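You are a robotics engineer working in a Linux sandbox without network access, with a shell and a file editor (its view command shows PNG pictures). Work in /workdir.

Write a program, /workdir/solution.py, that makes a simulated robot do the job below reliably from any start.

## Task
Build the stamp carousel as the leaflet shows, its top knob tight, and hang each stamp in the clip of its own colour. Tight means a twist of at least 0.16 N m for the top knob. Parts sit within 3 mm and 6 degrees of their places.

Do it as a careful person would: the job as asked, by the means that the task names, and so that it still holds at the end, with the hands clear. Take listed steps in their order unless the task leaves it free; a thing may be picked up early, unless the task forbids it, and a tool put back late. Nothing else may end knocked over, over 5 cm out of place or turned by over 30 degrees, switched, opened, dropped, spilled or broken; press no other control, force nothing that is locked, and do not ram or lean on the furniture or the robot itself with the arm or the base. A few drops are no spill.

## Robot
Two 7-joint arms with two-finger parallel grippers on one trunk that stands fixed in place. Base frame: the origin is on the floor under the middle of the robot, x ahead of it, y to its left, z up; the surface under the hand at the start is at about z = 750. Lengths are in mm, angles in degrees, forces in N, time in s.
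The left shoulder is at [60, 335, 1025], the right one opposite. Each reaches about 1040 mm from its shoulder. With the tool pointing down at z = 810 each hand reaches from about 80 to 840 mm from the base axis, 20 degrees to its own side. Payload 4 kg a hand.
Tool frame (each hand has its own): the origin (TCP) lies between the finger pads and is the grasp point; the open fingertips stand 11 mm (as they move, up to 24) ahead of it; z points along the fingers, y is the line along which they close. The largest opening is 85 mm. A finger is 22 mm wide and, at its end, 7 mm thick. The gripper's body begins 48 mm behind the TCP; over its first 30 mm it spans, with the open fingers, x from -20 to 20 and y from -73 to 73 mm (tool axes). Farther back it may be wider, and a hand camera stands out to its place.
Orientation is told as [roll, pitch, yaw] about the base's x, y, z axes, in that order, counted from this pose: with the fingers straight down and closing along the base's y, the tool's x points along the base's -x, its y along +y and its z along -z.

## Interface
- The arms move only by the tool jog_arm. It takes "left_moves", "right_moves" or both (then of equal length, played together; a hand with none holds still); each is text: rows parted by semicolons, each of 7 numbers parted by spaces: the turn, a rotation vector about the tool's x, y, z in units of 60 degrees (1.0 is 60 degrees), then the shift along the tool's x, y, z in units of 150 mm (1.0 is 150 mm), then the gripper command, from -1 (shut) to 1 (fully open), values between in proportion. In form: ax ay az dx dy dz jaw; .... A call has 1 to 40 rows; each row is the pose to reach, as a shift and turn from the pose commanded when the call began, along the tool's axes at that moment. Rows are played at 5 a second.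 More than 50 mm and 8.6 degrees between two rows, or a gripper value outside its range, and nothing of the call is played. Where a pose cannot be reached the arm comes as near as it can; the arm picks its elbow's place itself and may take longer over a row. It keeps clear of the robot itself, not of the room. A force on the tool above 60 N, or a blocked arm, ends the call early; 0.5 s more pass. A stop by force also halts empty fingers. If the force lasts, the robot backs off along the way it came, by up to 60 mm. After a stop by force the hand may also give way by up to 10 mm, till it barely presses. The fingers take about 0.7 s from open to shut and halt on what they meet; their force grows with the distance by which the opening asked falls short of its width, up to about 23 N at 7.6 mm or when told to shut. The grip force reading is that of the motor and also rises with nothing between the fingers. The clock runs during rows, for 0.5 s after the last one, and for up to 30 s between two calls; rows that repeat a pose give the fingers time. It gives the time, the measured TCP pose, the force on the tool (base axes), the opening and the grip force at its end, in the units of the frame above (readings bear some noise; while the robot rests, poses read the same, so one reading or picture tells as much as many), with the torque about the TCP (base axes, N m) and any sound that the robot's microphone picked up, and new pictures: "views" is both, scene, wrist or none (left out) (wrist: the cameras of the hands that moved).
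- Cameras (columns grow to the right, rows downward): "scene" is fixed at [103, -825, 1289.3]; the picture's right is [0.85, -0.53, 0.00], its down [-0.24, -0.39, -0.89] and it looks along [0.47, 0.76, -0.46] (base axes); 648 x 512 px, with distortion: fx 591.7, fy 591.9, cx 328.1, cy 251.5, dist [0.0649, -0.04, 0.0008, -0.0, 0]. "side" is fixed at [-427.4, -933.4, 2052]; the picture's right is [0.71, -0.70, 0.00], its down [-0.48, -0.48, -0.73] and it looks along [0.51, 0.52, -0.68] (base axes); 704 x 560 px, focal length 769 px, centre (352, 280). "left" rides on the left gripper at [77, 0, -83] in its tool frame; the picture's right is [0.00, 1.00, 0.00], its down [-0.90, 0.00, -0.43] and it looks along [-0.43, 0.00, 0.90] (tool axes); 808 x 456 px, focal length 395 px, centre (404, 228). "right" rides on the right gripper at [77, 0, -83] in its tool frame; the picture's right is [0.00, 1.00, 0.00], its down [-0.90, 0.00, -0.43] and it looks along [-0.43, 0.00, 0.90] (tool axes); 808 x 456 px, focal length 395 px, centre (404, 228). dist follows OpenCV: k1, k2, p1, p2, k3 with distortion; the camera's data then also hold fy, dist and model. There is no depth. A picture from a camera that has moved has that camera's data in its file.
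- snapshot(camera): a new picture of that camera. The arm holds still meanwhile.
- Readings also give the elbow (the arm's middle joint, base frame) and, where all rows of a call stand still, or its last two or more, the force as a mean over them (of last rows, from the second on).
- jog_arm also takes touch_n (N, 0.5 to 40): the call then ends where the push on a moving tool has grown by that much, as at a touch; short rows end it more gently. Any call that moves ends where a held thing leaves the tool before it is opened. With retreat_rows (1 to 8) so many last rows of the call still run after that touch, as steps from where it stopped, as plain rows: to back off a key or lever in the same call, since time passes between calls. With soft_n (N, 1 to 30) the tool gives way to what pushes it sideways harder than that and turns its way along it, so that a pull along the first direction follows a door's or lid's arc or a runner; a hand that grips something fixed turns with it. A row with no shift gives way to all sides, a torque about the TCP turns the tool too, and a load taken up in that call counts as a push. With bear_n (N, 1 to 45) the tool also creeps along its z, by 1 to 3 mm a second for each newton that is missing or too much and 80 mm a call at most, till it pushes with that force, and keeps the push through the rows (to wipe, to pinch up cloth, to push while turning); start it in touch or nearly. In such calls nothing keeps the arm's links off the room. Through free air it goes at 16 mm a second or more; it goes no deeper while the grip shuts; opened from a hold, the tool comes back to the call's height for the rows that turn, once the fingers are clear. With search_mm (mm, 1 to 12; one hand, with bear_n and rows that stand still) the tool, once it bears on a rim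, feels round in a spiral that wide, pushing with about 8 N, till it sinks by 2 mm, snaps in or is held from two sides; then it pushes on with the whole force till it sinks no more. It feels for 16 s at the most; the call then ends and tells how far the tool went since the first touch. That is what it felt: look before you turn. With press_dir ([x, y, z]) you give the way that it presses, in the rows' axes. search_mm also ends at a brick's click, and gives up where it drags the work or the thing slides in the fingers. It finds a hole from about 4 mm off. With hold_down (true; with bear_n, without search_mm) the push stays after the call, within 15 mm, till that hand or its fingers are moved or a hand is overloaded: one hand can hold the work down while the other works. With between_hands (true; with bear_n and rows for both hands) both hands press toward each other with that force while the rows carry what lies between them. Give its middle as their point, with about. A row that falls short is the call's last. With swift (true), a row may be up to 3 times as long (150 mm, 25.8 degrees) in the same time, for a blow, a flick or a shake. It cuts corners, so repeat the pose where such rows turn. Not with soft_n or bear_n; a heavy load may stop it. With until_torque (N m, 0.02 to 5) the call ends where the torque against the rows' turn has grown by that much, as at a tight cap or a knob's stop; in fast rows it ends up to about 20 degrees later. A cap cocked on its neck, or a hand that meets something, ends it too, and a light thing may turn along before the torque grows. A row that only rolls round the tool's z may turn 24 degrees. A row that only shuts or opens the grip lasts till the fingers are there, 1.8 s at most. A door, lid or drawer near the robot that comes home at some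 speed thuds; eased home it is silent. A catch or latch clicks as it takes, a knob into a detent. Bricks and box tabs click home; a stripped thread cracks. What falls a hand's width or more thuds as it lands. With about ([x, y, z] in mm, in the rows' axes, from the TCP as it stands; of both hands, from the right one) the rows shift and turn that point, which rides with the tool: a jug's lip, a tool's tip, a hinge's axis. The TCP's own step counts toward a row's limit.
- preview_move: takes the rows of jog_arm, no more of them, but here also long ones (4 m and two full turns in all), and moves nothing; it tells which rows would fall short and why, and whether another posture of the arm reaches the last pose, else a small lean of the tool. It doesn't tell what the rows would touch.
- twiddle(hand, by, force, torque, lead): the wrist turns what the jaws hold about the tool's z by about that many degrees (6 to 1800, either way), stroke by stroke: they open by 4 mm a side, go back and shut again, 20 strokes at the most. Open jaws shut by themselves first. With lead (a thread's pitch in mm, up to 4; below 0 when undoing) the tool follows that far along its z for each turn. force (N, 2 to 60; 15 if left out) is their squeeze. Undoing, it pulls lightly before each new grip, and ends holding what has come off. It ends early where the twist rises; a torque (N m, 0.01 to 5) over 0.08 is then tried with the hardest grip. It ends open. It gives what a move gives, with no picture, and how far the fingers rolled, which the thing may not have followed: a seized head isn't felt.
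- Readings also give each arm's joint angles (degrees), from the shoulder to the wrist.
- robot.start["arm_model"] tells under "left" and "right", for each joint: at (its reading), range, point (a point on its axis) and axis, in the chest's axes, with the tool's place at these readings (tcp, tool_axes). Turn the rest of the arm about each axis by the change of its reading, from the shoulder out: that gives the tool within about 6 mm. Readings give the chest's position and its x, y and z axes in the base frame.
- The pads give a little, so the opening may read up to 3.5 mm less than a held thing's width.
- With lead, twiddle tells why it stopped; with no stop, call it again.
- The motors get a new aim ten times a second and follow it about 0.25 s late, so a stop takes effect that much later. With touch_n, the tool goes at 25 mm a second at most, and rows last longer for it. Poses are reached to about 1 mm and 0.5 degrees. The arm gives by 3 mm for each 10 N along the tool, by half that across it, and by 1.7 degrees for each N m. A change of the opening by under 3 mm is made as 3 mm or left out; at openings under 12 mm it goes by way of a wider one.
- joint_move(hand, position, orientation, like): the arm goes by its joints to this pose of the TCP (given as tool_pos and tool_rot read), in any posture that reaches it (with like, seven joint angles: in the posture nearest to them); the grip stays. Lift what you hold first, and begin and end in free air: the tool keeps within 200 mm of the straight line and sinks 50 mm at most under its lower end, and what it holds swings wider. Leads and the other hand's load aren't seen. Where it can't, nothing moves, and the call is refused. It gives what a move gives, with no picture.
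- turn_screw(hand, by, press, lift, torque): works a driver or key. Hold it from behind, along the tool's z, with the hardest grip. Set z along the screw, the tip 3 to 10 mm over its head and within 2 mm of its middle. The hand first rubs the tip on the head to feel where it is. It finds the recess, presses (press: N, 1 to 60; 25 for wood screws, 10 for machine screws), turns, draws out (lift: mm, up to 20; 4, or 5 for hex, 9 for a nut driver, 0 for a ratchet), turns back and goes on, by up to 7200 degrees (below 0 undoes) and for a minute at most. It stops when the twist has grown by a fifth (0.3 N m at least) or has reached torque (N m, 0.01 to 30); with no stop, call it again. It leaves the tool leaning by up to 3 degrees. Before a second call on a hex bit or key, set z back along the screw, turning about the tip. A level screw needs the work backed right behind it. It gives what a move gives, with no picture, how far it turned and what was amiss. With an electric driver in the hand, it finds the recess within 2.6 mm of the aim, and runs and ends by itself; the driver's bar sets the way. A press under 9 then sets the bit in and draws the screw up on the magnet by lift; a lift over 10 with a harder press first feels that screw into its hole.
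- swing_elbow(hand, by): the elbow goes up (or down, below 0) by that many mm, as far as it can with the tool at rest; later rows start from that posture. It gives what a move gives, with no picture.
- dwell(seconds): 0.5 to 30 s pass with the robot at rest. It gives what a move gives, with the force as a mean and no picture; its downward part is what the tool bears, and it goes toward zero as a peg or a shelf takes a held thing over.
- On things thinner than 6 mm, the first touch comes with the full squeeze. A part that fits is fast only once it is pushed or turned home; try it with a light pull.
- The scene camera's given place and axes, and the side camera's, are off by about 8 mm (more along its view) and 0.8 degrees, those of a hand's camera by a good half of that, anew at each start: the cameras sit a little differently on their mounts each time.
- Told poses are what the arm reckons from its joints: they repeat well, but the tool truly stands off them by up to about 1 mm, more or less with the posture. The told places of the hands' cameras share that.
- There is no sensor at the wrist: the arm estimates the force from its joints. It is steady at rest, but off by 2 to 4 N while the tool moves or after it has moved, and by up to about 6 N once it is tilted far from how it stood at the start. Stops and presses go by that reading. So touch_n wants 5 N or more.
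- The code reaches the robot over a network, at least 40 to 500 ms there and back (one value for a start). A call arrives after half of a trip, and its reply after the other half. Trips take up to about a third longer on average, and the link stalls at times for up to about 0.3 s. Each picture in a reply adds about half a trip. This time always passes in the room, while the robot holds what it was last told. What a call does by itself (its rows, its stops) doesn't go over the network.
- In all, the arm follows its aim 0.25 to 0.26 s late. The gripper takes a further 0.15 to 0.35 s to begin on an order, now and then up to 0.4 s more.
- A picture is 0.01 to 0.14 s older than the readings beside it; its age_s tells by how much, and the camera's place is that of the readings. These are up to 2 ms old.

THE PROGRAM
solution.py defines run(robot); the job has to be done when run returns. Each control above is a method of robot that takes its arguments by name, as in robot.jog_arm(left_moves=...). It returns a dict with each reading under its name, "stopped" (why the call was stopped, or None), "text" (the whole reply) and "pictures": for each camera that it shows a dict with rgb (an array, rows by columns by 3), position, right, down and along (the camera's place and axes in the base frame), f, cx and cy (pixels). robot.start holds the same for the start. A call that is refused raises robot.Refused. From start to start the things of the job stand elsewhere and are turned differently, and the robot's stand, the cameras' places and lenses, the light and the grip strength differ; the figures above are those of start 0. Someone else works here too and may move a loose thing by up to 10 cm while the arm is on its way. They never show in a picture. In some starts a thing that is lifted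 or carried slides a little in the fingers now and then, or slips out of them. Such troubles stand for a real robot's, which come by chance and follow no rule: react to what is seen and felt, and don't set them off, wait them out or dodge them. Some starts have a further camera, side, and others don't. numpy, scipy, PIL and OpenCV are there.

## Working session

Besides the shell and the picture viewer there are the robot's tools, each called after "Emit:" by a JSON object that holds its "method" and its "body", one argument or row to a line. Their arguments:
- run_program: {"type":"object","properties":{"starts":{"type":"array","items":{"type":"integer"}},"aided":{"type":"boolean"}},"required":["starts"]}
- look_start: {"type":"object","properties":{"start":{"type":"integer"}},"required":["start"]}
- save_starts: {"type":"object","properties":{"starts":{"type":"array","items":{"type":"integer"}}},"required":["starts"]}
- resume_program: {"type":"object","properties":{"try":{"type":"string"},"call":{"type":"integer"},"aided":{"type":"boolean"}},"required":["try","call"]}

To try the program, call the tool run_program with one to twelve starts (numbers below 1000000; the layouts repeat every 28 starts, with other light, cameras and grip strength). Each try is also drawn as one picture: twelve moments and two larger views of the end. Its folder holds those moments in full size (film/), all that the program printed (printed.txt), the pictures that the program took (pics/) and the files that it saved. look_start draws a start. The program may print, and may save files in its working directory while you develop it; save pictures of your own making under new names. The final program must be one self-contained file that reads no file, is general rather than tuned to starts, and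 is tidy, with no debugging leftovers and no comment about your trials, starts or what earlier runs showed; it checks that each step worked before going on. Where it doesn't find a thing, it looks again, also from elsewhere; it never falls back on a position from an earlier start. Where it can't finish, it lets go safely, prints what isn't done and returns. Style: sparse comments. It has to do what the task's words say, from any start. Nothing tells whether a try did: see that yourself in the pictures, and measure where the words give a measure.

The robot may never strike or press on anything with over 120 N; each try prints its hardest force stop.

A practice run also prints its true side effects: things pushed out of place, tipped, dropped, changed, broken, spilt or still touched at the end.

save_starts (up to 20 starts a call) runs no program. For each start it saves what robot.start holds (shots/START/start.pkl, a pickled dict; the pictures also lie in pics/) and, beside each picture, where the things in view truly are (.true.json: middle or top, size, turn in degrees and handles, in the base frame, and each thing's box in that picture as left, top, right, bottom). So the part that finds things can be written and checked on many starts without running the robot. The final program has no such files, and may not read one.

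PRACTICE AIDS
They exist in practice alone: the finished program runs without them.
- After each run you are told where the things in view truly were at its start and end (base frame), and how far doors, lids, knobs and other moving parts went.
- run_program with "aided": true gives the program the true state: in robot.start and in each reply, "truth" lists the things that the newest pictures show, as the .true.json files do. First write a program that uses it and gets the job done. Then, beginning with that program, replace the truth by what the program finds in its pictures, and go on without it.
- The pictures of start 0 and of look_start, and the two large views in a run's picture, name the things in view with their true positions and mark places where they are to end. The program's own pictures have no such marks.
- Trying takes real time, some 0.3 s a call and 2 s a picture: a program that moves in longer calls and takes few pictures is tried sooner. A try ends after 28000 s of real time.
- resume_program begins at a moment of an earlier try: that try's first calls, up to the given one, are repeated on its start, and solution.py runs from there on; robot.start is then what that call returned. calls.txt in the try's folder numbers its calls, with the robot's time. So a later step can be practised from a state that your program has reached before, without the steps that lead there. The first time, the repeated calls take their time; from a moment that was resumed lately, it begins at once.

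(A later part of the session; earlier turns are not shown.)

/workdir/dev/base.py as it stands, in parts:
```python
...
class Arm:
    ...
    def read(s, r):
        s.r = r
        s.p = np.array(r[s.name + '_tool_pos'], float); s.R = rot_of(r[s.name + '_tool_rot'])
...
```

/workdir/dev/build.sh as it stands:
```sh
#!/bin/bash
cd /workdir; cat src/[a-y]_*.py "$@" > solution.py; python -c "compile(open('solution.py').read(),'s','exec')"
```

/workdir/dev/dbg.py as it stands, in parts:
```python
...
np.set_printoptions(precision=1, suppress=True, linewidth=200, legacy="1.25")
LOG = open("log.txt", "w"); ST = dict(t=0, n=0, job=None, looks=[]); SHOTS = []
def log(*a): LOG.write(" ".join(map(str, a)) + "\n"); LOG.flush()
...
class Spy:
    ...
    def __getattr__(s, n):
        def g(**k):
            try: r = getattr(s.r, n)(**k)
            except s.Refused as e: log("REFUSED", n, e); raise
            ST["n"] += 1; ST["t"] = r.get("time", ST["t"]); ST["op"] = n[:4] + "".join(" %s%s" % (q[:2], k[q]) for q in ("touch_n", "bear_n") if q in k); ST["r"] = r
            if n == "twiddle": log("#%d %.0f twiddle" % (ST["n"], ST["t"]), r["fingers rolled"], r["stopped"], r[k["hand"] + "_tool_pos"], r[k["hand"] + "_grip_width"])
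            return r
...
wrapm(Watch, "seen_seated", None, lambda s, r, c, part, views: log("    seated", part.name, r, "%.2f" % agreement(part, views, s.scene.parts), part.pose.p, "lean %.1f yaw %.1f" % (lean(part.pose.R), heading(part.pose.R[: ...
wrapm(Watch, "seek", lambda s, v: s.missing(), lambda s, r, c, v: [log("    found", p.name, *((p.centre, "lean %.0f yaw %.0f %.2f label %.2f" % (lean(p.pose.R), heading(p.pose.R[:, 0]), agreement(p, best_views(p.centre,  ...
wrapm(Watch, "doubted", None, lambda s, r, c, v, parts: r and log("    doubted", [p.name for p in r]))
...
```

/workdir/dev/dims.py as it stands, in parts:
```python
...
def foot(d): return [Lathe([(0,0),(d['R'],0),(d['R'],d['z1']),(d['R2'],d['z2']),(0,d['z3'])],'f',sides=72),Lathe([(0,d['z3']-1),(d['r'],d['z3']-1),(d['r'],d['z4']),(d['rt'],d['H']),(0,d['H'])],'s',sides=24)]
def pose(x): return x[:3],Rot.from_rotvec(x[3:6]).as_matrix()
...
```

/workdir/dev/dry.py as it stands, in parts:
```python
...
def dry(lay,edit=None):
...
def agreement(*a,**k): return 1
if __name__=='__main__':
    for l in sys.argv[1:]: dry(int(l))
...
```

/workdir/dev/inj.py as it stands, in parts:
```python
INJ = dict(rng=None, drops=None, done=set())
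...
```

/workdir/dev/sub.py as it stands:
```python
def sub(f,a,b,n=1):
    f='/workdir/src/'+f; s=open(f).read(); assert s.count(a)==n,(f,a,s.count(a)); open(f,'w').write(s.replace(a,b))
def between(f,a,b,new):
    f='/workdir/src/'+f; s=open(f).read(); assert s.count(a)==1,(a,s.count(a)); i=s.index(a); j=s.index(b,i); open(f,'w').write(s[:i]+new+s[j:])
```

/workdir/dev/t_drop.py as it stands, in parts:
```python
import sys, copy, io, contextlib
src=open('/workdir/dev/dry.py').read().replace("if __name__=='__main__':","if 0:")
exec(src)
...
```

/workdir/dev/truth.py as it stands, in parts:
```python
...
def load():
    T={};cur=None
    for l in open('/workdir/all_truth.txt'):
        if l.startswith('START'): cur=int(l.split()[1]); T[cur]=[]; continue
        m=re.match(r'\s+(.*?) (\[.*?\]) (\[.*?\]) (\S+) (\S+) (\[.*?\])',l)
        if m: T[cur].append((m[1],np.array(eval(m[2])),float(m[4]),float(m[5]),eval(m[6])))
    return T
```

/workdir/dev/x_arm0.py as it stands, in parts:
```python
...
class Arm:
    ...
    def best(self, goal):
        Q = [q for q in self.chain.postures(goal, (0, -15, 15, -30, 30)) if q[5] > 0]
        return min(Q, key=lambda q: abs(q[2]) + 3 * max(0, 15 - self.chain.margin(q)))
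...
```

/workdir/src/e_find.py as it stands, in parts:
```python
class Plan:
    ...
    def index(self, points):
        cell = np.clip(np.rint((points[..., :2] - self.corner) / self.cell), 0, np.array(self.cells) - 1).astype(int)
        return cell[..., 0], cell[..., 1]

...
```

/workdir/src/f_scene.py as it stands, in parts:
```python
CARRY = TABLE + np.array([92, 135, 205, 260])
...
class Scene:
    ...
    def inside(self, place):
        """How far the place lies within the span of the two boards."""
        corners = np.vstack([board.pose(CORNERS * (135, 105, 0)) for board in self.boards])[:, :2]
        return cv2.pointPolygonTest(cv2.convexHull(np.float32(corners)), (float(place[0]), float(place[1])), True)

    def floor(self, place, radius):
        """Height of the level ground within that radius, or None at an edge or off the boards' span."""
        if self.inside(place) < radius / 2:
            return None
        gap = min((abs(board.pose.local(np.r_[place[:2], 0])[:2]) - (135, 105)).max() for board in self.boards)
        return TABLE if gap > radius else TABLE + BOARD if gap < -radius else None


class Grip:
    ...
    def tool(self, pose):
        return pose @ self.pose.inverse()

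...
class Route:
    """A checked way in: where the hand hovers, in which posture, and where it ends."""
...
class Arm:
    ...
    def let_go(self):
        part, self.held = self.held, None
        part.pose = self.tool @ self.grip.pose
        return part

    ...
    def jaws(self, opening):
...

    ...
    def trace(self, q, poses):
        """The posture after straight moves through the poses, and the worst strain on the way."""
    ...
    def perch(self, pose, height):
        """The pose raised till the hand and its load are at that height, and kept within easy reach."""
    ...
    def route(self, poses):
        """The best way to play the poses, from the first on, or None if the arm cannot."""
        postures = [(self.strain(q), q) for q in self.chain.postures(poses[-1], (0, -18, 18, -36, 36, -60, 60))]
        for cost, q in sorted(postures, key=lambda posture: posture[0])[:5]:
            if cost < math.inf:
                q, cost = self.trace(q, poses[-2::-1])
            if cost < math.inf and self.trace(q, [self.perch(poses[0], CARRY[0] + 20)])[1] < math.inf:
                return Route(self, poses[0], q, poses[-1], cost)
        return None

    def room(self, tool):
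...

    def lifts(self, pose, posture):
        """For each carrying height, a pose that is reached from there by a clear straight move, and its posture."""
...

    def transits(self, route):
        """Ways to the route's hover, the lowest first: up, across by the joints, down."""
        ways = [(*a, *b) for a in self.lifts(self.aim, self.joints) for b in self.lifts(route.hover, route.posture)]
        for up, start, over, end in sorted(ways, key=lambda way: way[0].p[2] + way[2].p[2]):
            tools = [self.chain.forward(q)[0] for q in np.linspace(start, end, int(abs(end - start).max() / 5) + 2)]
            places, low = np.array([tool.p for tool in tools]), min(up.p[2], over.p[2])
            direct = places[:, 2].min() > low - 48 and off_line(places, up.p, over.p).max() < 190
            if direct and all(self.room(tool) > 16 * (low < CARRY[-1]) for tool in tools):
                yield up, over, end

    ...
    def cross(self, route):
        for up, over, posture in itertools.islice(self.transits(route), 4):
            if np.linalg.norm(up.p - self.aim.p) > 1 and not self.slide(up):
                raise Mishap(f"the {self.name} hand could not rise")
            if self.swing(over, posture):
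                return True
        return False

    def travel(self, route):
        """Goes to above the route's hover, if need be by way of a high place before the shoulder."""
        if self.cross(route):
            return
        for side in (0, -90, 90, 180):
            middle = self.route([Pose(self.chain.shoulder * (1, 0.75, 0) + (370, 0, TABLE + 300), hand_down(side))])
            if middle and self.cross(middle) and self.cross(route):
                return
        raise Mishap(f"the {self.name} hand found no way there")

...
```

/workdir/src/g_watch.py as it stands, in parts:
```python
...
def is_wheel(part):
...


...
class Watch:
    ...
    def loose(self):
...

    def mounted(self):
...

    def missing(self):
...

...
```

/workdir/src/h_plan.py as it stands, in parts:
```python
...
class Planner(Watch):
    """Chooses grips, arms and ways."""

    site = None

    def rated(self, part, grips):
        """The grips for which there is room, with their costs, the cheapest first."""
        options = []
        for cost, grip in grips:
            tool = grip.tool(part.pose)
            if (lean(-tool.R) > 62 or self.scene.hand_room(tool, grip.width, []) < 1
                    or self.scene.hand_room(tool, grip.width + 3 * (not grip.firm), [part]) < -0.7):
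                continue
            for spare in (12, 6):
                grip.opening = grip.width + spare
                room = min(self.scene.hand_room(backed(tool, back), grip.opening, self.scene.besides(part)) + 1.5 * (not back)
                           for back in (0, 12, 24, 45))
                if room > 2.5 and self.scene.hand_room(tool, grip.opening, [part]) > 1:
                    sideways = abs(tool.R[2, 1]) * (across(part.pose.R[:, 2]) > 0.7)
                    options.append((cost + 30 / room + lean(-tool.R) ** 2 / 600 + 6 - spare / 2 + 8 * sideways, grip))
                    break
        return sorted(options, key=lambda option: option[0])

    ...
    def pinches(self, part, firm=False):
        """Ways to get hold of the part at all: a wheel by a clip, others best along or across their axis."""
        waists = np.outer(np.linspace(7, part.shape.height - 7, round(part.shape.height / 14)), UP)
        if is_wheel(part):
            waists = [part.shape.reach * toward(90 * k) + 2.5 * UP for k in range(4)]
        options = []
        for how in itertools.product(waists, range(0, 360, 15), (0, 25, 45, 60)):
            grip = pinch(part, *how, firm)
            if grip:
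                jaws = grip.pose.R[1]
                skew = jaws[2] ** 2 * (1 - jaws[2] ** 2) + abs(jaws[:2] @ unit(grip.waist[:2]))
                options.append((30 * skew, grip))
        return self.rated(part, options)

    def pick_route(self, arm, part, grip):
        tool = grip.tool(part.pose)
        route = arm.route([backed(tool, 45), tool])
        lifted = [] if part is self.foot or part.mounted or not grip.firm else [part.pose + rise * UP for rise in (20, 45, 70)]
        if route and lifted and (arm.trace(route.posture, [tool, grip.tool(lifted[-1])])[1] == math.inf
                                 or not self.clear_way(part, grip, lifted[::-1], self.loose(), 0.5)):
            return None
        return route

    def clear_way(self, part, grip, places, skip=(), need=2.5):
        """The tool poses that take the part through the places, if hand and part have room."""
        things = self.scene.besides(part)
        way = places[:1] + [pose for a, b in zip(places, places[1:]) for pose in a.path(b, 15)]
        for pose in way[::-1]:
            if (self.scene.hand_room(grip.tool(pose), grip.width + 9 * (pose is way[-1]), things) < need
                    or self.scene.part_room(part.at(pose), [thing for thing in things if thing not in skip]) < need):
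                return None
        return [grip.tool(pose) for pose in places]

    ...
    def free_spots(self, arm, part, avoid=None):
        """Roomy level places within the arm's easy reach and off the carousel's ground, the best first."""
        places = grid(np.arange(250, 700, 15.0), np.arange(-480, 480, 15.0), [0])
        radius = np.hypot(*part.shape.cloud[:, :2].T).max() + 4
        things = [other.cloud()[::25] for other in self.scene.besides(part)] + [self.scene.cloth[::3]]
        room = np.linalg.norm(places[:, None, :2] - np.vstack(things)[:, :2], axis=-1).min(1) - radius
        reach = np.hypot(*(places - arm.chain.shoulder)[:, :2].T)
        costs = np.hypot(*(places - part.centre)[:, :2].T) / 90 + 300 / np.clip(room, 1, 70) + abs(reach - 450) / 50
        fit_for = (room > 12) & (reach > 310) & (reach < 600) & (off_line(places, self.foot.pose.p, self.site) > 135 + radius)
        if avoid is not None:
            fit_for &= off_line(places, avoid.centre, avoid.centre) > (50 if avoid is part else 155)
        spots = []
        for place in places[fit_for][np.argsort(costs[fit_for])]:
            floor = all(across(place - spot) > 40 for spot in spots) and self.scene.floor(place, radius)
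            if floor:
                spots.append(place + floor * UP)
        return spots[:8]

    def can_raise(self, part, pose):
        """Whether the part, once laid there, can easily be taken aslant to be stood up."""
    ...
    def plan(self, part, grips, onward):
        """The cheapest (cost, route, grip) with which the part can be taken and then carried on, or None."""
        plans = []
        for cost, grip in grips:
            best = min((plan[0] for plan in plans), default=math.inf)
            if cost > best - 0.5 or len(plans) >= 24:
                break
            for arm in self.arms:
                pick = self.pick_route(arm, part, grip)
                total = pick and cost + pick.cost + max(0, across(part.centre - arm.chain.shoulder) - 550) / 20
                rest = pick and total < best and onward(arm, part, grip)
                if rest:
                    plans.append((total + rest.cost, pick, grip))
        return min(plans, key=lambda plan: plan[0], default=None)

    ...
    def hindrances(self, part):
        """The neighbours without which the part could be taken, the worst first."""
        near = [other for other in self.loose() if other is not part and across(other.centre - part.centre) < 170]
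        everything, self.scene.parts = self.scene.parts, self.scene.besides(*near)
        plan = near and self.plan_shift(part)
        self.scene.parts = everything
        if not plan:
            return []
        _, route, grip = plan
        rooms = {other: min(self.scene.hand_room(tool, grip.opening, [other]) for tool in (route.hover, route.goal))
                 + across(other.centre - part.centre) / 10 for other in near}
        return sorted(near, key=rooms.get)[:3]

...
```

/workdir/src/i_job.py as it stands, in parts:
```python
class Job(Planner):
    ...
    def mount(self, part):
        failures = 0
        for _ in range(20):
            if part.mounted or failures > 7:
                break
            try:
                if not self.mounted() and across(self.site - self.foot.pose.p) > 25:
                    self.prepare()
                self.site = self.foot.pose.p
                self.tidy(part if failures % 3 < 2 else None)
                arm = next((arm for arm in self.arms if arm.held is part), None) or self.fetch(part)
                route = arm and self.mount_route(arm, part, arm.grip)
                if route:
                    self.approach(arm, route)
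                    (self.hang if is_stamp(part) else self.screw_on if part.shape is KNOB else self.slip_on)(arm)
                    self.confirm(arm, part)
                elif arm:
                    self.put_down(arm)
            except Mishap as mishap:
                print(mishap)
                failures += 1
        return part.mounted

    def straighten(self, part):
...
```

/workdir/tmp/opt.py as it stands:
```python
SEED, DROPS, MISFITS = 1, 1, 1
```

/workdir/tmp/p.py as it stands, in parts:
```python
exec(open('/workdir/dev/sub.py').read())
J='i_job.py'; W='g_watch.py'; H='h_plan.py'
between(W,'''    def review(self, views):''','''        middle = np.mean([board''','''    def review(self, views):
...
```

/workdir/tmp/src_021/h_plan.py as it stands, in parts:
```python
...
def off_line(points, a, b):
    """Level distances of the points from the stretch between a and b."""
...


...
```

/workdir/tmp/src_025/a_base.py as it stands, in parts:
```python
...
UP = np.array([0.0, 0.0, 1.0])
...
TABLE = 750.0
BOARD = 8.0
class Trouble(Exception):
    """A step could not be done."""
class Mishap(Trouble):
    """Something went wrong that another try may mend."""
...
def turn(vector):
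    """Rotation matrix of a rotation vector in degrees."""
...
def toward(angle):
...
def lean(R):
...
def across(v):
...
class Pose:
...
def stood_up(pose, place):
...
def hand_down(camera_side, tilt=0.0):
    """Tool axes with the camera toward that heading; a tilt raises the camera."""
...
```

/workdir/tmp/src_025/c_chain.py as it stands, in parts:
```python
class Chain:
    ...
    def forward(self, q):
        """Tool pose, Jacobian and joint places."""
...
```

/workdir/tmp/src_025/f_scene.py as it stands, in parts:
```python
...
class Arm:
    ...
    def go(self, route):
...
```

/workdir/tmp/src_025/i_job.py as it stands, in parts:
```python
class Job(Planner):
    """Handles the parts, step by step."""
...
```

```bash
cd /workdir && export OMP_NUM_THREADS=1 OPENBLAS_NUM_THREADS=1 && cat > tmp/e.py <<'E'
exec(open('/workdir/dev/sub.py').read())
sub('h_plan.py','''        fit_for = (room > 12) & (reach > 310) & (reach < 600) & (off_line(places, self.foot.pose.p, self.site) > 135 + radius)
''','''        berth = radius + (80 if is_wheel(part) else 135)
        fit_for = (room > 12) & (reach > 310) & (reach < 600) & (off_line(places, self.foot.pose.p, self.site) > berth)
''')
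sub('h_plan.py','''            floor = all(across(place - spot) > 40 for spot in spots) and self.scene.floor(place, radius)
            if floor:
''','''            floor = self.scene.floor(place, radius) or is_wheel(part) and self.scene.inside(place) > 30 and TABLE + BOARD
            if floor and all(across(place - spot) > 40 for spot in spots):
''')
sub('h_plan.py','''                spots.append(place + floor * UP)
        return spots[:8]''','''                spots.append(place + floor * UP)
                if len(spots) == 8:
                    break
        return spots''')
E
python tmp/e.py; cat > tmp/t.py <<'E'
import sys; sys.argv=['x','10','large w,small w','8','60','220']
src=open('/workdir/dev/t_drop.py').read()
pre,post=src.split("lay=int(sys.argv[1])")
exec(pre)
_t=Arm.travel
def travel(self,route):
    try: _t(self,route)
    except Mishap:
        o=sys.stderr; print('aim',self.aim.p,self.joints,'hover',route.hover.p,lean(-route.hover.R),route.posture,file=o)
        print(' up',[(p.p,q) for p,q in self.lifts(self.aim,self.joints)],'\n over',[(p.p,q) for p,q in self.lifts(route.hover,route.posture)],file=o)
        for up,s in self.lifts(self.aim,self.joints):
            for ov,e in self.lifts(route.hover,route.posture):
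                tools=[self.chain.forward(q)[0] for q in np.linspace(s,e,20)]; P=np.array([t.p for t in tools])
                print('   sink %.0f dev %.0f room %.0f'%(min(up.p[2],ov.p[2])-P[:,2].min(),off_line(P,up.p,ov.p).max(),min(self.room(t) for t in tools)),file=o)
        raise Trouble('x')
Arm.travel=travel
Job.drag=lambda s,p:False
exec("lay=int(sys.argv[1])"+post)
E
timeout 500 python tmp/t.py 2>&1 | cut -c1-330
```

```text
10 large  r195 a153 axis-169 L0 z8 OK  1s larg/r t0 | 
10 large  r114 a-153 axis64 L180 z8 FAIL False 41s  | {'there is no way to take the large wheel'}
aim [578.88 -42.93 847.67] [  12.71   44.25  -17.03  105.58 -109.76   15.52  144.42] hover [548.09 295.6  926.33] 63.0 [ 36.49  35.25   0.   128.41  98.47  59.32  18.19]
 up [(array([578.88, -42.93, 869.67]), array([   8.77,   42.72,  -23.08,  104.91, -100.3 ,   11.23,  135.85]))] 
 over [(array([548.09, 295.6 , 974.4 ]), array([ 36.42,  27.53,  -0.08, 126.67,  92.78,  58.42,  29.19])), (array([ 548.09,  295.6 , 1017.4 ]), array([ 36.22,  21.32,  -0.33, 124.11,  87.4 ,  58.5 ,  39.49])), (array([ 548.09,  295.6 , 1087.4 ]), array([ 35.71,  13.  ,  -0.9 , 118.14,  78.97,  60.31,  55.97])), (array([ 548.09, 
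   sink 76 dev 217 room -79
   sink 51 dev 201 room -49
   sink 8 dev 176 room -18
   sink -0 dev 158 room -8
10 large  r192 a-24 axis76 L180 z8 FAIL x 4s larg/l L180 t-135 | 
10 large  r82 a-34 axis115 L180 z12 OK  4s larg/l L180 t-135, larg/l t0 | 
10 large  r112 a102 axis116 L180 z8 OK  2s larg/l L180 t-135, larg/l t0 | 
10 large  r113 a-116 axis171 L0 z21 OK  1s larg/r t0 | 
10 large  r199 a-144 axis-122 L0 z8 OK  1s larg/l t0 | 
10 large  r84 a49 axis40 L0 z21 OK  1s larg/l t0 | 
aim [ 431.17  251.42 1050.  ] [-16.92  13.32 -36.    93.39   8.03  75.9  159.71] hover [ 556.88 -153.66  816.49] 45.0 [ 26.72  83.33   0.2   13.71 -42.84  97.71 108.08]
 up [(array([ 431.17,  251.42, 1050.  ]), array([-16.92,  13.32, -36.  ,  93.39,   8.03,  75.9 , 159.71])), (array([ 431.17,  251.42, 1050.  ]), array([-16.92,  13.32, -36.  ,  93.39,   8.03,  75.9 , 159.71])), (array([ 431.17,  251.42, 1050.  ]), array([-16.92,  13.32, -36.  ,  93.39,   8.03,  75.9 , 159.71])), (array([ 431.17,
 over []
10 small  r194 a-81 axis-157 L180 z16 FAIL x 2s smal/l L180 t-135 | 
10 small  r133 a158 axis49 L180 z8 FAIL False 17s  | {'there is no way to take the small wheel'}
10 small  r78 a84 axis-168 L180 z10 FAIL False 13s  | {'there is no way to take the small wheel'}
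10 small  r189 a-57 axis-17 L0 z16 OK  1s smal/r t0 | 
10 small  r153 a162 axis-65 L180 z8 OK  3s smal/r L180 t-135, smal/r t0 | 
10 small  r71 a-66 axis23 L180 z18 FAIL False 31s  | {'there is no way to take the small wheel'}
10 small  r115 a-173 axis11 L180 z8 FAIL False 14s  | {'there is no way to take the small wheel'}
10 small  r113 a100 axis65 L180 z8 OK  3s smal/r L180 t-135, smal/r t0 | 
```

```bash
cd /workdir && export OMP_NUM_THREADS=1 OPENBLAS_NUM_THREADS=1 && cat > tmp/e.py <<'E'
exec(open('/workdir/dev/sub.py').read())
sub('f_scene.py','''            if cost < math.inf and self.trace(q, [self.perch(poses[0], CARRY[0] + 20)])[1] < math.inf:
                return Route(self, poses[0], q, poses[-1], cost)
''','''            if (cost < math.inf and self.trace(q, [self.perch(poses[0], CARRY[0] + 20)])[1] < math.inf
                    and (not self.held or any(self.lifts(poses[0], q)))):
                return Route(self, poses[0], q, poses[-1], cost)
''')
sub('f_scene.py','def transits(self, route):','def transits(self, pose, posture, route):')
sub('f_scene.py','for a in self.lifts(self.aim, self.joints) for b','for a in self.lifts(pose, posture) for b')
sub('f_scene.py','itertools.islice(self.transits(route), 4)','itertools.islice(self.transits(self.aim, self.joints, route), 4)')
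between('f_scene.py','''        """Goes to above the route's hover, if need''','''        raise Mishap(f"the {self.name} hand found no way''','''        """Goes to above the route's hover, if need be by way of a high place."""
        if self.cross(route):
            return
        places = self.chain.shoulder * (1, 0.75, 0) + (370, 0, 0), self.aim.p, (self.aim.p + route.hover.p) / 2
        stops = (self.route([Pose([*place[:2], TABLE + 300], hand_down(side))]) for place in places for side in range(0, 360, 60))

        def detour(stop):
            return abs(stop.posture - self.joints).max() + abs(stop.posture - route.posture).max()

        for stop in sorted(filter(None, stops), key=detour):
            if any(self.transits(stop.hover, stop.posture, route)) and self.cross(stop) and self.cross(route):
                return
''')
E
python tmp/e.py; (timeout 560 python dev/t_drop.py 3 "large w,small w" 8 60 220 > tmp/d1.txt 2>&1 & timeout 560 python dev/t_drop.py 10 "large w,small w" 8 60 220 > tmp/d2.txt 2>&1; wait); cat tmp/d1.txt tmp/d2.txt | grep L180 | sed 's/ L180//g' | awk '{s=$0; if (length(s)>200) s=substr(s,1,140) " ... " substr(s,length(s)-55); print s}'
```

```text
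3 large  r74 a85 axis-157 z12 FAIL False 28s larg/l t-135 | {'the left hand found no way there'}
3 large  r86 a-96 axis136 z8 OK  4s larg/r t-135, larg/l t0 | 
3 large  r143 a155 axis56 z8 OK  2s larg/l t-135, larg/l t0 | 
3 large  r171 a105 axis-105 z16 OK  3s larg/l t-135, larg/l t0 | 
3 large  r154 a170 axis109 z8 OK  4s larg/l t-135, larg/l t0 | 
3 small  r179 a-100 axis179 z16 OK  3s smal/r t-135, smal/r t0 | 
3 small  r169 a-65 axis-141 z8 OK  11s DRAG smal/r t180, DRAG smal/r t-180, DRAG smal/r t-180, DRAG smal/r t-180, smal/r t-135, smal/r t0 | 
3 small  r201 a37 axis-91 z8 FAIL False 22s DRAG smal/l t-180, DRAG smal/l t180, DRAG smal/l t180, DRAG smal/l t180, DRAG smal/l t180, DRAG  ... DRAG smal/l t180, DRAG smal/l t-155, DRAG smal/l t180 | 
3 small  r83 a-109 axis-146 z9 OK  16s DRAG smal/l t180, DRAG smal/r t180, DRAG smal/r t180, DRAG smal/r t180, smal/r t-135, smal/r t0 | 
3 small  r89 a-91 axis2 z9 OK  14s DRAG smal/r t-180, DRAG smal/r t-180, DRAG smal/r t-180, DRAG smal/r t-180, smal/r t-135, smal/r t0 | 
3 small  r207 a74 axis-128 z15 OK  2s smal/l t-135, smal/l t0 | 
10 large  r114 a-153 axis64 z8 OK  9s DRAG larg/l t-180, larg/l t-135, larg/l t0 | 
10 large  r192 a-24 axis76 z8 FAIL False 30s larg/l t-135 | {'the left hand found no way there'}
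10 large  r82 a-34 axis115 z12 OK  4s larg/l t-135, larg/l t0 | 
10 large  r112 a102 axis116 z8 OK  3s larg/l t-135, larg/l t0 | 
10 small  r194 a-81 axis-157 z16 FAIL False 20s smal/l t-135, smal/l t-135, smal/l t-135, smal/l t-135, smal/l t-135, smal/l t-135, smal/l t-135, smal/l t-135 | {'the left hand found no way there'}
10 small  r133 a158 axis49 z8 OK  11s DRAG smal/r t180, DRAG smal/l t-180, smal/r t-135, smal/l t0 | 
10 small  r78 a84 axis-168 z10 OK  7s DRAG smal/l t-180, DRAG smal/l t-180, DRAG smal/l t-180, smal/r t-135, smal/r t0 | 
10 small  r153 a162 axis-65 z8 OK  3s smal/r t-135, smal/r t0 | 
10 small  r71 a-66 axis23 z18 OK  11s DRAG smal/r t-155, knob/r t0, smal/r t-135, smal/r t0 | 
10 small  r115 a-173 axis11 z8 OK  7s DRAG smal/l t180, smal/r t-135, smal/r t0 | 
10 small  r113 a100 axis65 z8 OK  3s smal/r t-135, smal/r t0 | 
```

```bash
cd /workdir && export OMP_NUM_THREADS=1 OPENBLAS_NUM_THREADS=1 && cat > tmp/e.py <<'E'
exec(open('/workdir/dev/sub.py').read())
between('h_plan.py','''        lifted = [] if part is self.foot''','''    def clear_way(''','''        if not route or part is self.foot or part.mounted or not grip.firm:
            return route
        lifted = [part.pose + rise * UP for rise in (70, 45, 20)]
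        posture, strain = arm.trace(route.posture, [tool, grip.tool(lifted[0])])
        if strain == math.inf or not self.clear_way(part, grip, lifted, self.loose(), 0.5):
            return None
        if arm.trace(posture, [arm.perch(tool, CARRY[2])])[0] is None:
            route.cost += 12
        return route

''')
sub('h_plan.py','''    site = None
''','''    # After a mishap the costs get a random part, up to unrest, so that the next try differs.
    site, unrest = None, 0.0
''')
sub('h_plan.py','''                    sideways = abs(tool.R[2, 1]) * (across(part.pose.R[:, 2]) > 0.7)
                    options.append((cost + 30 / room + lean(-tool.R) ** 2 / 600 + 6 - spare / 2 + 8 * sideways, grip))
''','''                    sideways = abs(tool.R[2, 1]) * (across(part.pose.R[:, 2]) > 0.7)
                    cost += 30 / room + lean(-tool.R) ** 2 / 600 + 6 - spare / 2 + 8 * sideways
                    options.append((cost + self.dice.uniform(0, self.unrest), grip))
''')
sub('h_plan.py','''        berth = radius''','''        costs += self.dice.uniform(0, self.unrest, len(costs))
        berth = radius''')
sub('h_plan.py','plans.append((total + rest.cost, pick, grip))','plans.append((total + rest.cost + self.dice.uniform(0, self.unrest), pick, grip))')
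sub('i_job.py','''            try:
                if not self.mounted() and across''','''            self.unrest = 2.0 * max(0, failures - 1)
            try:
                if not self.mounted() and across''')
sub('i_job.py','''                failures += 1
        return part.mounted''','''                failures += 1
        self.unrest = 0.0
        return part.mounted''')
E
python tmp/e.py; (timeout 560 python dev/t_drop.py 3 "large w,small w" 8 60 220 > tmp/d1.txt 2>&1 & timeout 560 python dev/t_drop.py 10 "large w,small w" 8 60 220 > tmp/d2.txt 2>&1; wait); cat tmp/d1.txt tmp/d2.txt | grep L180 | sed 's/ L180//g' | awk '{s=$0; if (length(s)>200) s=substr(s,1,140) " ... " substr(s,length(s)-55); print s}';  (python dev/dry.py 0 3 7 10 11 13 > tmp/d1.txt 2>&1 &  python dev/dry.py 17 19 20 21 23 26 > tmp/d2.txt 2>&1; wait); cat tmp/d1.txt tmp/d2.txt | uniq -c | cut -c1-80
```

```text
3 large  r74 a85 axis-157 z12 OK  3s larg/l t-135, larg/l t0 | 
3 large  r86 a-96 axis136 z8 OK  3s larg/r t-135, larg/l t0 | 
3 large  r143 a155 axis56 z8 OK  2s larg/l t-135, larg/l t0 | 
3 large  r171 a105 axis-105 z16 OK  4s larg/r t-135, larg/l t0 | 
3 large  r154 a170 axis109 z8 OK  4s larg/l t-135, larg/l t0 | 
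3 small  r179 a-100 axis179 z16 OK  3s smal/r t-135, smal/r t0 | 
3 small  r169 a-65 axis-141 z8 OK  11s DRAG smal/r t180, DRAG smal/r t-180, DRAG smal/r t-180, DRAG smal/r t-180, smal/r t-135, smal/r t0 | 
3 small  r201 a37 axis-91 z8 FAIL False 22s DRAG smal/l t-180, DRAG smal/l t180, DRAG smal/l t180, DRAG smal/l t180, DRAG smal/l t180, DRAG  ... DRAG smal/l t180, DRAG smal/l t-155, DRAG smal/l t180 | 
3 small  r83 a-109 axis-146 z9 OK  16s DRAG smal/l t180, DRAG smal/r t180, DRAG smal/r t180, DRAG smal/r t180, smal/r t-135, smal/r t0 | 
3 small  r89 a-91 axis2 z9 OK  15s DRAG smal/r t-180, DRAG smal/r t-180, DRAG smal/r t-180, DRAG smal/r t-180, smal/r t-135, smal/r t0 | 
3 small  r207 a74 axis-128 z15 OK  3s smal/l t-135, smal/l t0 | 
10 large  r114 a-153 axis64 z8 OK  9s DRAG larg/l t-180, larg/l t-135, larg/l t0 | 
10 large  r192 a-24 axis76 z8 FAIL False 28s larg/l t-135 | {'the left hand found no way there'}
10 large  r82 a-34 axis115 z12 OK  4s larg/l t-135, larg/l t0 | 
10 large  r112 a102 axis116 z8 OK  2s larg/l t-135, larg/l t0 | 
10 small  r194 a-81 axis-157 z16 FAIL False 20s smal/l t-135, smal/l t-135, smal/l t-135, smal/l t-135, smal/l t-135, smal/l t-135, smal/l t-135, smal/l t-135 | {'the left hand found no way there'}
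10 small  r133 a158 axis49 z8 OK  10s DRAG smal/r t180, DRAG smal/l t-180, smal/r t-135, smal/l t0 | 
10 small  r78 a84 axis-168 z10 OK  7s DRAG smal/l t-180, DRAG smal/l t-180, DRAG smal/l t-180, smal/r t-135, smal/r t0 | 
10 small  r153 a162 axis-65 z8 OK  3s smal/r t-135, smal/r t0 | 
10 small  r71 a-66 axis23 z18 OK  12s DRAG smal/r t-155, knob/r t0, smal/r t-135, smal/r t0 | 
10 small  r115 a-173 axis11 z8 OK  7s DRAG smal/l t180, smal/r t-135, smal/r t0 | 
10 small  r113 a100 axis65 z8 OK  3s smal/r t-135, smal/r t0 | 
      1 0 23s calls 319 [591. -54.] [475.  -0.] [] | footf/r t0 c0, firss/r t0 c
      1 3 14s calls 292 [461.  21.] [461.  21.] [] | blues/l L87 t-90 c0, secos/
      1 7 15s calls 291 [567.  30.] [475.   0.] [] | grees/l L75 t-90 c0, footf/
      1 10 12s calls 240 [636. -82.] [460. -15.] [] | footf/r t0 c0, firss/l t0 
      1 11 17s calls 314 [624. -41.] [475.  -0.] [] | grees/l L88 t-90 c0, grees
      1 13 14s calls 280 [428.  20.] [428.  20.] [] | grees/r L88 t-90 c0, firss
      1 17 17s calls 308 [ 496. -139.] [ 430. -120.] [] | teals/r L92 t-45 c0, f
      1 19 12s calls 259 [490.  48.] [490.  48.] [] | red s/l L88 t45 c0, firss/
      1 20 18s calls 345 [525.  -8.] [525.  -8.] [] | red s/l L93 t58 c0, firss/
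      1 21 17s calls 279 [ 429. -123.] [ 429. -123.] [] | yells/r L88 t-45 c0, f
      1 23 15s calls 284 [604.  44.] [430.  45.] [] | footf/l t0 c0, firss/l t0 
      1 26 15s calls 269 [546.  31.] [460.  30.] [] | footf/l t0 c0, firss/l t0 
```

```bash
cd /workdir && export OMP_NUM_THREADS=1 OPENBLAS_NUM_THREADS=1 && sed -i "s/^Job.drag=lambda s,p:False//" tmp/t.py && timeout 500 python tmp/t.py 2>&1 | grep -v " OK " | cut -c1-420
```

```text
aim [578.88 -42.93 847.67] [  12.71   44.25  -17.03  105.58 -109.76   15.52  144.42] hover [548.09 295.6  926.33] 63.0 [ 36.49  35.25   0.   128.41  98.47  59.32  18.19]
 up [(array([578.88, -42.93, 869.67]), array([   8.77,   42.72,  -23.08,  104.91, -100.3 ,   11.23,  135.85]))] 
 over [(array([548.09, 295.6 , 974.4 ]), array([ 36.42,  27.53,  -0.08, 126.67,  92.78,  58.42,  29.19])), (array([ 548.09,  295.6 , 1017.4 ]), array([ 36.22,  21.32,  -0.33, 124.11,  87.4 ,  58.5 ,  39.49])), (array([ 548.09,  295.6 , 1087.4 ]), array([ 35.71,  13.  ,  -0.9 , 118.14,  78.97,  60.31,  55.97])), (array([ 548.09,  295.6 , 1142.4 ]), array([ 35.34,   8.17,  -1.27, 112.06,  73.21,  62.94,  68.01]))]
   sink 76 dev 217 room -79
   sink 51 dev 201 room -49
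   sink 8 dev 176 room -18
   sink -0 dev 158 room -8
10 large  r192 a-24 axis76 L180 z8 FAIL x 7s larg/l L180 t-135 | 
aim [ 447.12  104.76 1097.62] [ 13.1  20.7 -25.8  73.6   8.9  87.7 142.2] hover [ 556.88 -153.66  816.49] 45.0 [ 26.72  83.33   0.2   13.71 -42.84  97.71 108.08]
 up [(array([ 447.12,  104.76, 1097.62]), array([ 13.12,  20.62, -25.84,  73.77,   8.83,  87.54, 142.13])), (array([ 447.12,  104.76, 1097.62]), array([ 13.12,  20.62, -25.84,  73.77,   8.83,  87.54, 142.13])), (array([ 447.12,  104.76, 1097.62]), array([ 13.12,  20.62, -25.84,  73.77,   8.83,  87.54, 142.13])), (array([ 447.12,  104.76, 1097.62]), array([ 13.12,  20.62, -25.84,  73.77,   8.83,  87.54, 142.13]))] 
 over []
10 small  r194 a-81 axis-157 L180 z16 FAIL x 3s smal/l L180 t-135 | 
```

```bash
cd /workdir && export OMP_NUM_THREADS=1 OPENBLAS_NUM_THREADS=1 && cat > tmp/e.py <<'E'
exec(open('/workdir/dev/sub.py').read())
sub('h_plan.py','''        if not route or part is self.foot or part.mounted or not grip.firm:
            return route
''','''        if not route or not any(arm.lifts(route.hover, route.posture)):
            return None
        if part is self.foot or part.mounted or not grip.firm:
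            return route
''')
sub('h_plan.py','''            route.cost += 12
''','''            route.cost += math.inf if is_wheel(part) else 12
''')
E
python tmp/e.py; (timeout 560 python dev/t_drop.py 3 "large w,small w" 8 60 220 > tmp/d1.txt 2>&1 & timeout 560 python dev/t_drop.py 10 "large w,small w" 8 60 220 > tmp/d2.txt 2>&1; wait); cat tmp/d1.txt tmp/d2.txt | grep -v " OK " | sed 's/ L180//g' | awk '{s=$0; if (length(s)>200) s=substr(s,1,140) " ... " substr(s,length(s)-55); print s}';  (python dev/dry.py 0 3 7 10 11 13 > tmp/d1.txt 2>&1 &  python dev/dry.py 17 19 20 21 23 26 > tmp/d2.txt 2>&1; wait); cat tmp/d1.txt tmp/d2.txt | uniq -c | cut -c1-80
```

```text
3 small  r201 a37 axis-91 z8 FAIL False 23s DRAG smal/l t-180, DRAG smal/l t180, DRAG smal/l t180, DRAG smal/l t180, DRAG smal/l t180, DRAG  ... DRAG smal/l t180, DRAG smal/l t-155, DRAG smal/l t180 | 
3 small  r104 a-158 axis-58 L0 z18 FAIL False 55s  | {'there is no way to take the small wheel'}
10 large  r192 a-24 axis76 z8 FAIL False 29s larg/l t-135 | {'the left hand found no way there'}
10 small  r194 a-81 axis-157 z16 FAIL False 114s pink/r t0, teal/r t0, pink/r t0, pink/r t0, pink/r t0, pink/r t0, pink/r t0, pink/r t0, pin ... pink/r t0, pink/r t0, pink/r t0, pink/r t0, pink/r t0 | 
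      1 0 40s calls 319 [591. -54.] [475.  -0.] [] | footf/r t0 c0, firss/r t0 c
      1 3 26s calls 292 [461.  21.] [461.  21.] [] | blues/l L87 t-90 c0, secos/
      1 7 24s calls 291 [567.  30.] [475.   0.] [] | grees/l L75 t-90 c0, footf/
      1 10 19s calls 240 [636. -82.] [460. -15.] [] | footf/r t0 c0, firss/l t0 
      1 11 23s calls 314 [624. -41.] [475.  -0.] [] | grees/l L88 t-90 c0, grees
      1 13 20s calls 280 [428.  20.] [428.  20.] [] | grees/r L88 t-90 c0, firss
      1 17 32s calls 308 [ 496. -139.] [ 430. -120.] [] | teals/r L92 t-45 c0, f
      1 19 18s calls 259 [490.  48.] [490.  48.] [] | red s/l L88 t45 c0, firss/
      1 20 25s calls 345 [525.  -8.] [525.  -8.] [] | red s/l L93 t58 c0, firss/
      1 21 27s calls 279 [ 429. -123.] [ 429. -123.] [] | yells/r L88 t-45 c0, f
      1 23 22s calls 284 [604.  44.] [430.  45.] [] | footf/l t0 c0, firss/l t0 
      1 26 30s calls 269 [546.  31.] [460.  30.] [] | footf/l t0 c0, firss/l t0 
```

```bash
cd /workdir && export OMP_NUM_THREADS=1 OPENBLAS_NUM_THREADS=1 && cat > tmp/e.py <<'E'
exec(open('/workdir/dev/sub.py').read())
sub('h_plan.py','across(other.centre - part.centre) < 170]','across(other.centre - part.centre) < 150]')
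sub('h_plan.py','''            waists = [part.shape.reach * toward(90 * k) + 2.5 * UP for k in range(4)]''','''            waists = [14 * UP] + [part.shape.reach * toward(90 * k) + 2.5 * UP for k in range(4)]''')
sub('h_plan.py','a wheel by a clip, others best along or across their axis.','best along or across its axis, or squarely across a clip.')
E
python tmp/e.py; cat >> dev/inj.py <<'E'
def _lift(self, arm, _f=Job.lift):
    _f(self, arm); p = arm.held
    if FLIPS and is_wheel(p) and p.name not in INJ["done"]:
        INJ["done"].add(p.name); best = None
        for spot in self.free_spots(arm, p):
            for side in range(0, 360, 20):
                for tilt in (108, -108):
                    pose = Pose(spot + 150 * UP, hand_down(side, tilt))
                    r = arm.room(pose) > 12 and arm.route([pose])
                    if r and (best is None or r.cost < best.cost): best = r
            if best: break
        if best:
            arm.go(best); part = arm.let_go(); log("INJ flip", part.name, part.centre); arm.jaws(80)
            raise Mishap("test flip of the " + part.name)
        log("INJ no flip")
Job.lift = _lift
E
echo "SEED, DROPS, MISFITS, FLIPS = 2, 1, 1, 1" > tmp/opt.py; cat > tmp/t3.py <<'E'
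import sys
exec(open('/workdir/dev/dry.py').read().replace("if __name__=='__main__':","if 0:"))
log=print; exec(open('/workdir/dev/inj.py').read()); SEED, DROPS, MISFITS, FLIPS = 2, 0, 0, 1
_J=Job.tidy
def tidy(self,wanted=None):
    for p in self.missing():
        if is_wheel(p) : p.pose=Pose([*p.pose.p[:2],775],turn([180,0,0]))
    _J(self,wanted)
Job.tidy=tidy
_rel=Job.release
def release(self,arm,back=45):
    p=_rel(self,arm,back)
    if is_wheel(p) and 45<lean(p.pose.R)<90: p.pose=stood_up(p.pose,[*p.pose.p[:2],758])
    return p
Job.release=release
for l in sys.argv[1:]: INJ['done']=set(); dry(int(l))
E
python tmp/t3.py 3 10 19 | cut -c1-400
```

```text
INJ plan ['yellow stamp', 'second sleeve', 'knob', 'pink stamp', np.str_('large wheel')]
INJ no flip
INJ no flip
3 20s calls 292 [461.  21.] [461.  21.] [] | blues/l L87 t-90 c0, secos/l L91 t90 c0, firss/r t0 c0, largw/l L6 t0 c0, grees/l t0 c0, red s/l t0 c3, yells/l t0 c0, blues/l L90 t58 c0, blues/l t0 c0, secos/l L90 t45 c0, secos/l t0 c0, smalw/r t0 c0, knobk/r t0 c6, orans/r t0 c0, purps/r t0 c0, pinks/r t0 c0, teals/r L92 t58 c0, teals/r t0 c0
INJ no flip
INJ no flip
10 19s calls 240 [636. -82.] [460. -15.] [] | footf/r t0 c0, firss/l t0 c0, largw/l t0 c0, yells/r t0 c0, grees/l t0 c0, red s/l L17 t0 c7, blues/l L88 t58 c0, blues/l t0 c0, secos/r t0 c0, smalw/r L8 t0 c0, knobk/r t0 c0, purps/r t0 c2, orans/r t0 c0, teals/r t0 c0, pinks/r t0 c0
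INJ no flip
INJ no flip
19 17s calls 259 [490.  48.] [490.  48.] [] | red s/l L88 t45 c0, firss/l t0 c0, largw/l t0 c0, red s/l t0 c0, blues/l t0 c0, yells/l t0 c0, grees/l L87 t-125 c1, grees/l L90 t45 c0, grees/l t0 c0, secos/r t0 c0, smalw/r t0 c0, knobk/r t0 c0, orans/r t0 c3, pinks/r t0 c0, teals/r t0 c0, purps/r t0 c0
```

```bash
cd /workdir && export OMP_NUM_THREADS=1 OPENBLAS_NUM_THREADS=1 && python - <<'E'
s=open('dev/inj.py').read()
s=s[:s.index("def _lift(")]+'''def _lift(self, arm, _f=Job.lift):
    _f(self, arm); p = arm.held; n = INJ.setdefault(p.name, 0)
    if is_wheel(p) and lean(p.pose.R) > 90: INJ[p.name] = 9
    elif FLIPS and is_wheel(p) and n < 2:
        INJ[p.name] += 1; spots = self.free_spots(arm, p)
        for t, rise, spot, side, s in itertools.product((108, 100, 94, 86), (130, 190), spots, range(0, 360, 20), (1, -1)):
            pose = Pose(spot + rise * UP, hand_down(side, s * t))
            r = arm.room(pose) > 12 and arm.route([pose])
            if r:
                arm.go(r); part = arm.let_go(); log("INJ flip", part.name, t, part.centre); arm.jaws(80)
                raise Mishap("test flip of the " + part.name)
        log("INJ no flip")
Job.lift = _lift
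'''
open('dev/inj.py','w').write(s)
E
timeout 500 python tmp/t3.py 3 10 19 | cut -c1-300
```

```text
INJ plan ['yellow stamp', 'second sleeve', 'knob', 'pink stamp', np.str_('large wheel')]
INJ flip large wheel 108 [ 440.64 -153.42  954.91]
test flip of the large wheel
   hunt large wheel
INJ flip small wheel 108 [ 521.3  -301.33  954.91]
test flip of the small wheel
   hunt small wheel
3 33s calls 347 [461.  21.] [461.  21.] [] | blues/l L87 t-90 c0, secos/l L91 t90 c0, firss/r t0 c0, largw/l L6 t0 c0, largw/r L180 t-135 c0, largw/r t0 c0, grees/l t0 c0, red s/l t0 c3, yells/l t0 c0, blues/l L90 t58 c0, blues/l t0 c0, secos/l L90 t45 c0, secos/l t0 c0, smalw/r t0 c0, smalw/r L180 
10 16s calls 240 [636. -82.] [460. -15.] [] | footf/r t0 c0, firss/l t0 c0, largw/l t0 c0, yells/r t0 c0, grees/l t0 c0, red s/l L17 t0 c7, blues/l L88 t58 c0, blues/l t0 c0, secos/r t0 c0, smalw/r L8 t0 c0, knobk/r t0 c0, purps/r t0 c2, orans/r t0 c0, teals/r t0 c0, pinks/r t0 c0
19 15s calls 259 [490.  48.] [490.  48.] [] | red s/l L88 t45 c0, firss/l t0 c0, largw/l t0 c0, red s/l t0 c0, blues/l t0 c0, yells/l t0 c0, grees/l L87 t-125 c1, grees/l L90 t45 c0, grees/l t0 c0, secos/r t0 c0, smalw/r t0 c0, knobk/r t0 c0, orans/r t0 c3, pinks/r t0 c0, teals/r t0 c0, purps/r t0 c
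```

```bash
cd /workdir && python - <<'E'
s=open('dev/dbg.py').read()
s=s.replace('''except s.Refused as e: log("REFUSED", n, e); raise''','''except s.Refused as e: log("REFUSED", n, e, *([np.array(ST["r"][k["hand"] + "_joint angles"]), np.array(k["like"])] if n == "joint_move" else [])); raise
            for t in r.get("truth") or []:
                if "centre" in t: TRUTH[t["name"] + ("" if "sleeve" not in t["name"] else str(int(t["centre"][2] > 790 and math.dist(t["centre"][:2], ST["job"].foot.pose.p[:2]) < 9)) if ST["job"].foot.pose else "")] = (ST["n"], t["centre"], t.get("tilt"))''')
s=s.replace('SHOTS = []','SHOTS = []; TRUTH = {}\ndef true_of(p): return [v for k, v in TRUTH.items() if {"knob": "knob", "first": "sleeve0", "second": "sleeve0", "large": "large clip", "small": "small clip"}.get(p.name.split()[0], p.name.split()[0] + " hand") in k]')
s=s.replace('if p in s.scene.parts else ["NOT"]))','if p in s.scene.parts else ["NOT"]), true_of(p) or "")')
open('dev/dbg.py','w').write(s)
E
dev/build.sh dev/dbg.py dev/inj.py tmp/opt.py; python - <<'E'
import json,glob
print(json.load(open(glob.glob('/workdir/shots/3/pics/*left.true.json')[0]))['things'][1])
E
grep -n "truth" runs/0*/solution.py | head -3
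```

```text
{'name': 'spindle sleeve', 'centre': [491.0, 117.0, 758.0], 'size': [18.0, 18.0, 52.0], 'yaw': -3.0, 'tilt': 90, 'foot_top_z': [747.0, 770.0], 'box': [259, 116, 321, 140]}
runs/003_start0/solution.py:35:    print(robot.start.get('truth'))
runs/006_start0/solution.py:210:    f = np.array([t for t in robot.start["truth"] if t["name"] == "carousel foot"][0]["centre"])
runs/007_start10/solution.py:210:    f = np.array([t for t in robot.start["truth"] if t["name"] == "carousel foot"][0]["centre"])
```

```bash
cd /workdir && ls && wc -l src/*.py solution.py && cat tmp/opt.py
```

```text
all_truth.txt
dev
pics
runs
shots
solution.py
src
start0
tmp
   126 src/a_base.py
   175 src/b_shape.py
    71 src/c_chain.py
   252 src/d_view.py
   362 src/e_find.py
   310 src/f_scene.py
   279 src/g_watch.py
   276 src/h_plan.py
   400 src/i_job.py
  2381 solution.py
  4632 total
SEED, DROPS, MISFITS, FLIPS = 2, 1, 1, 1
```

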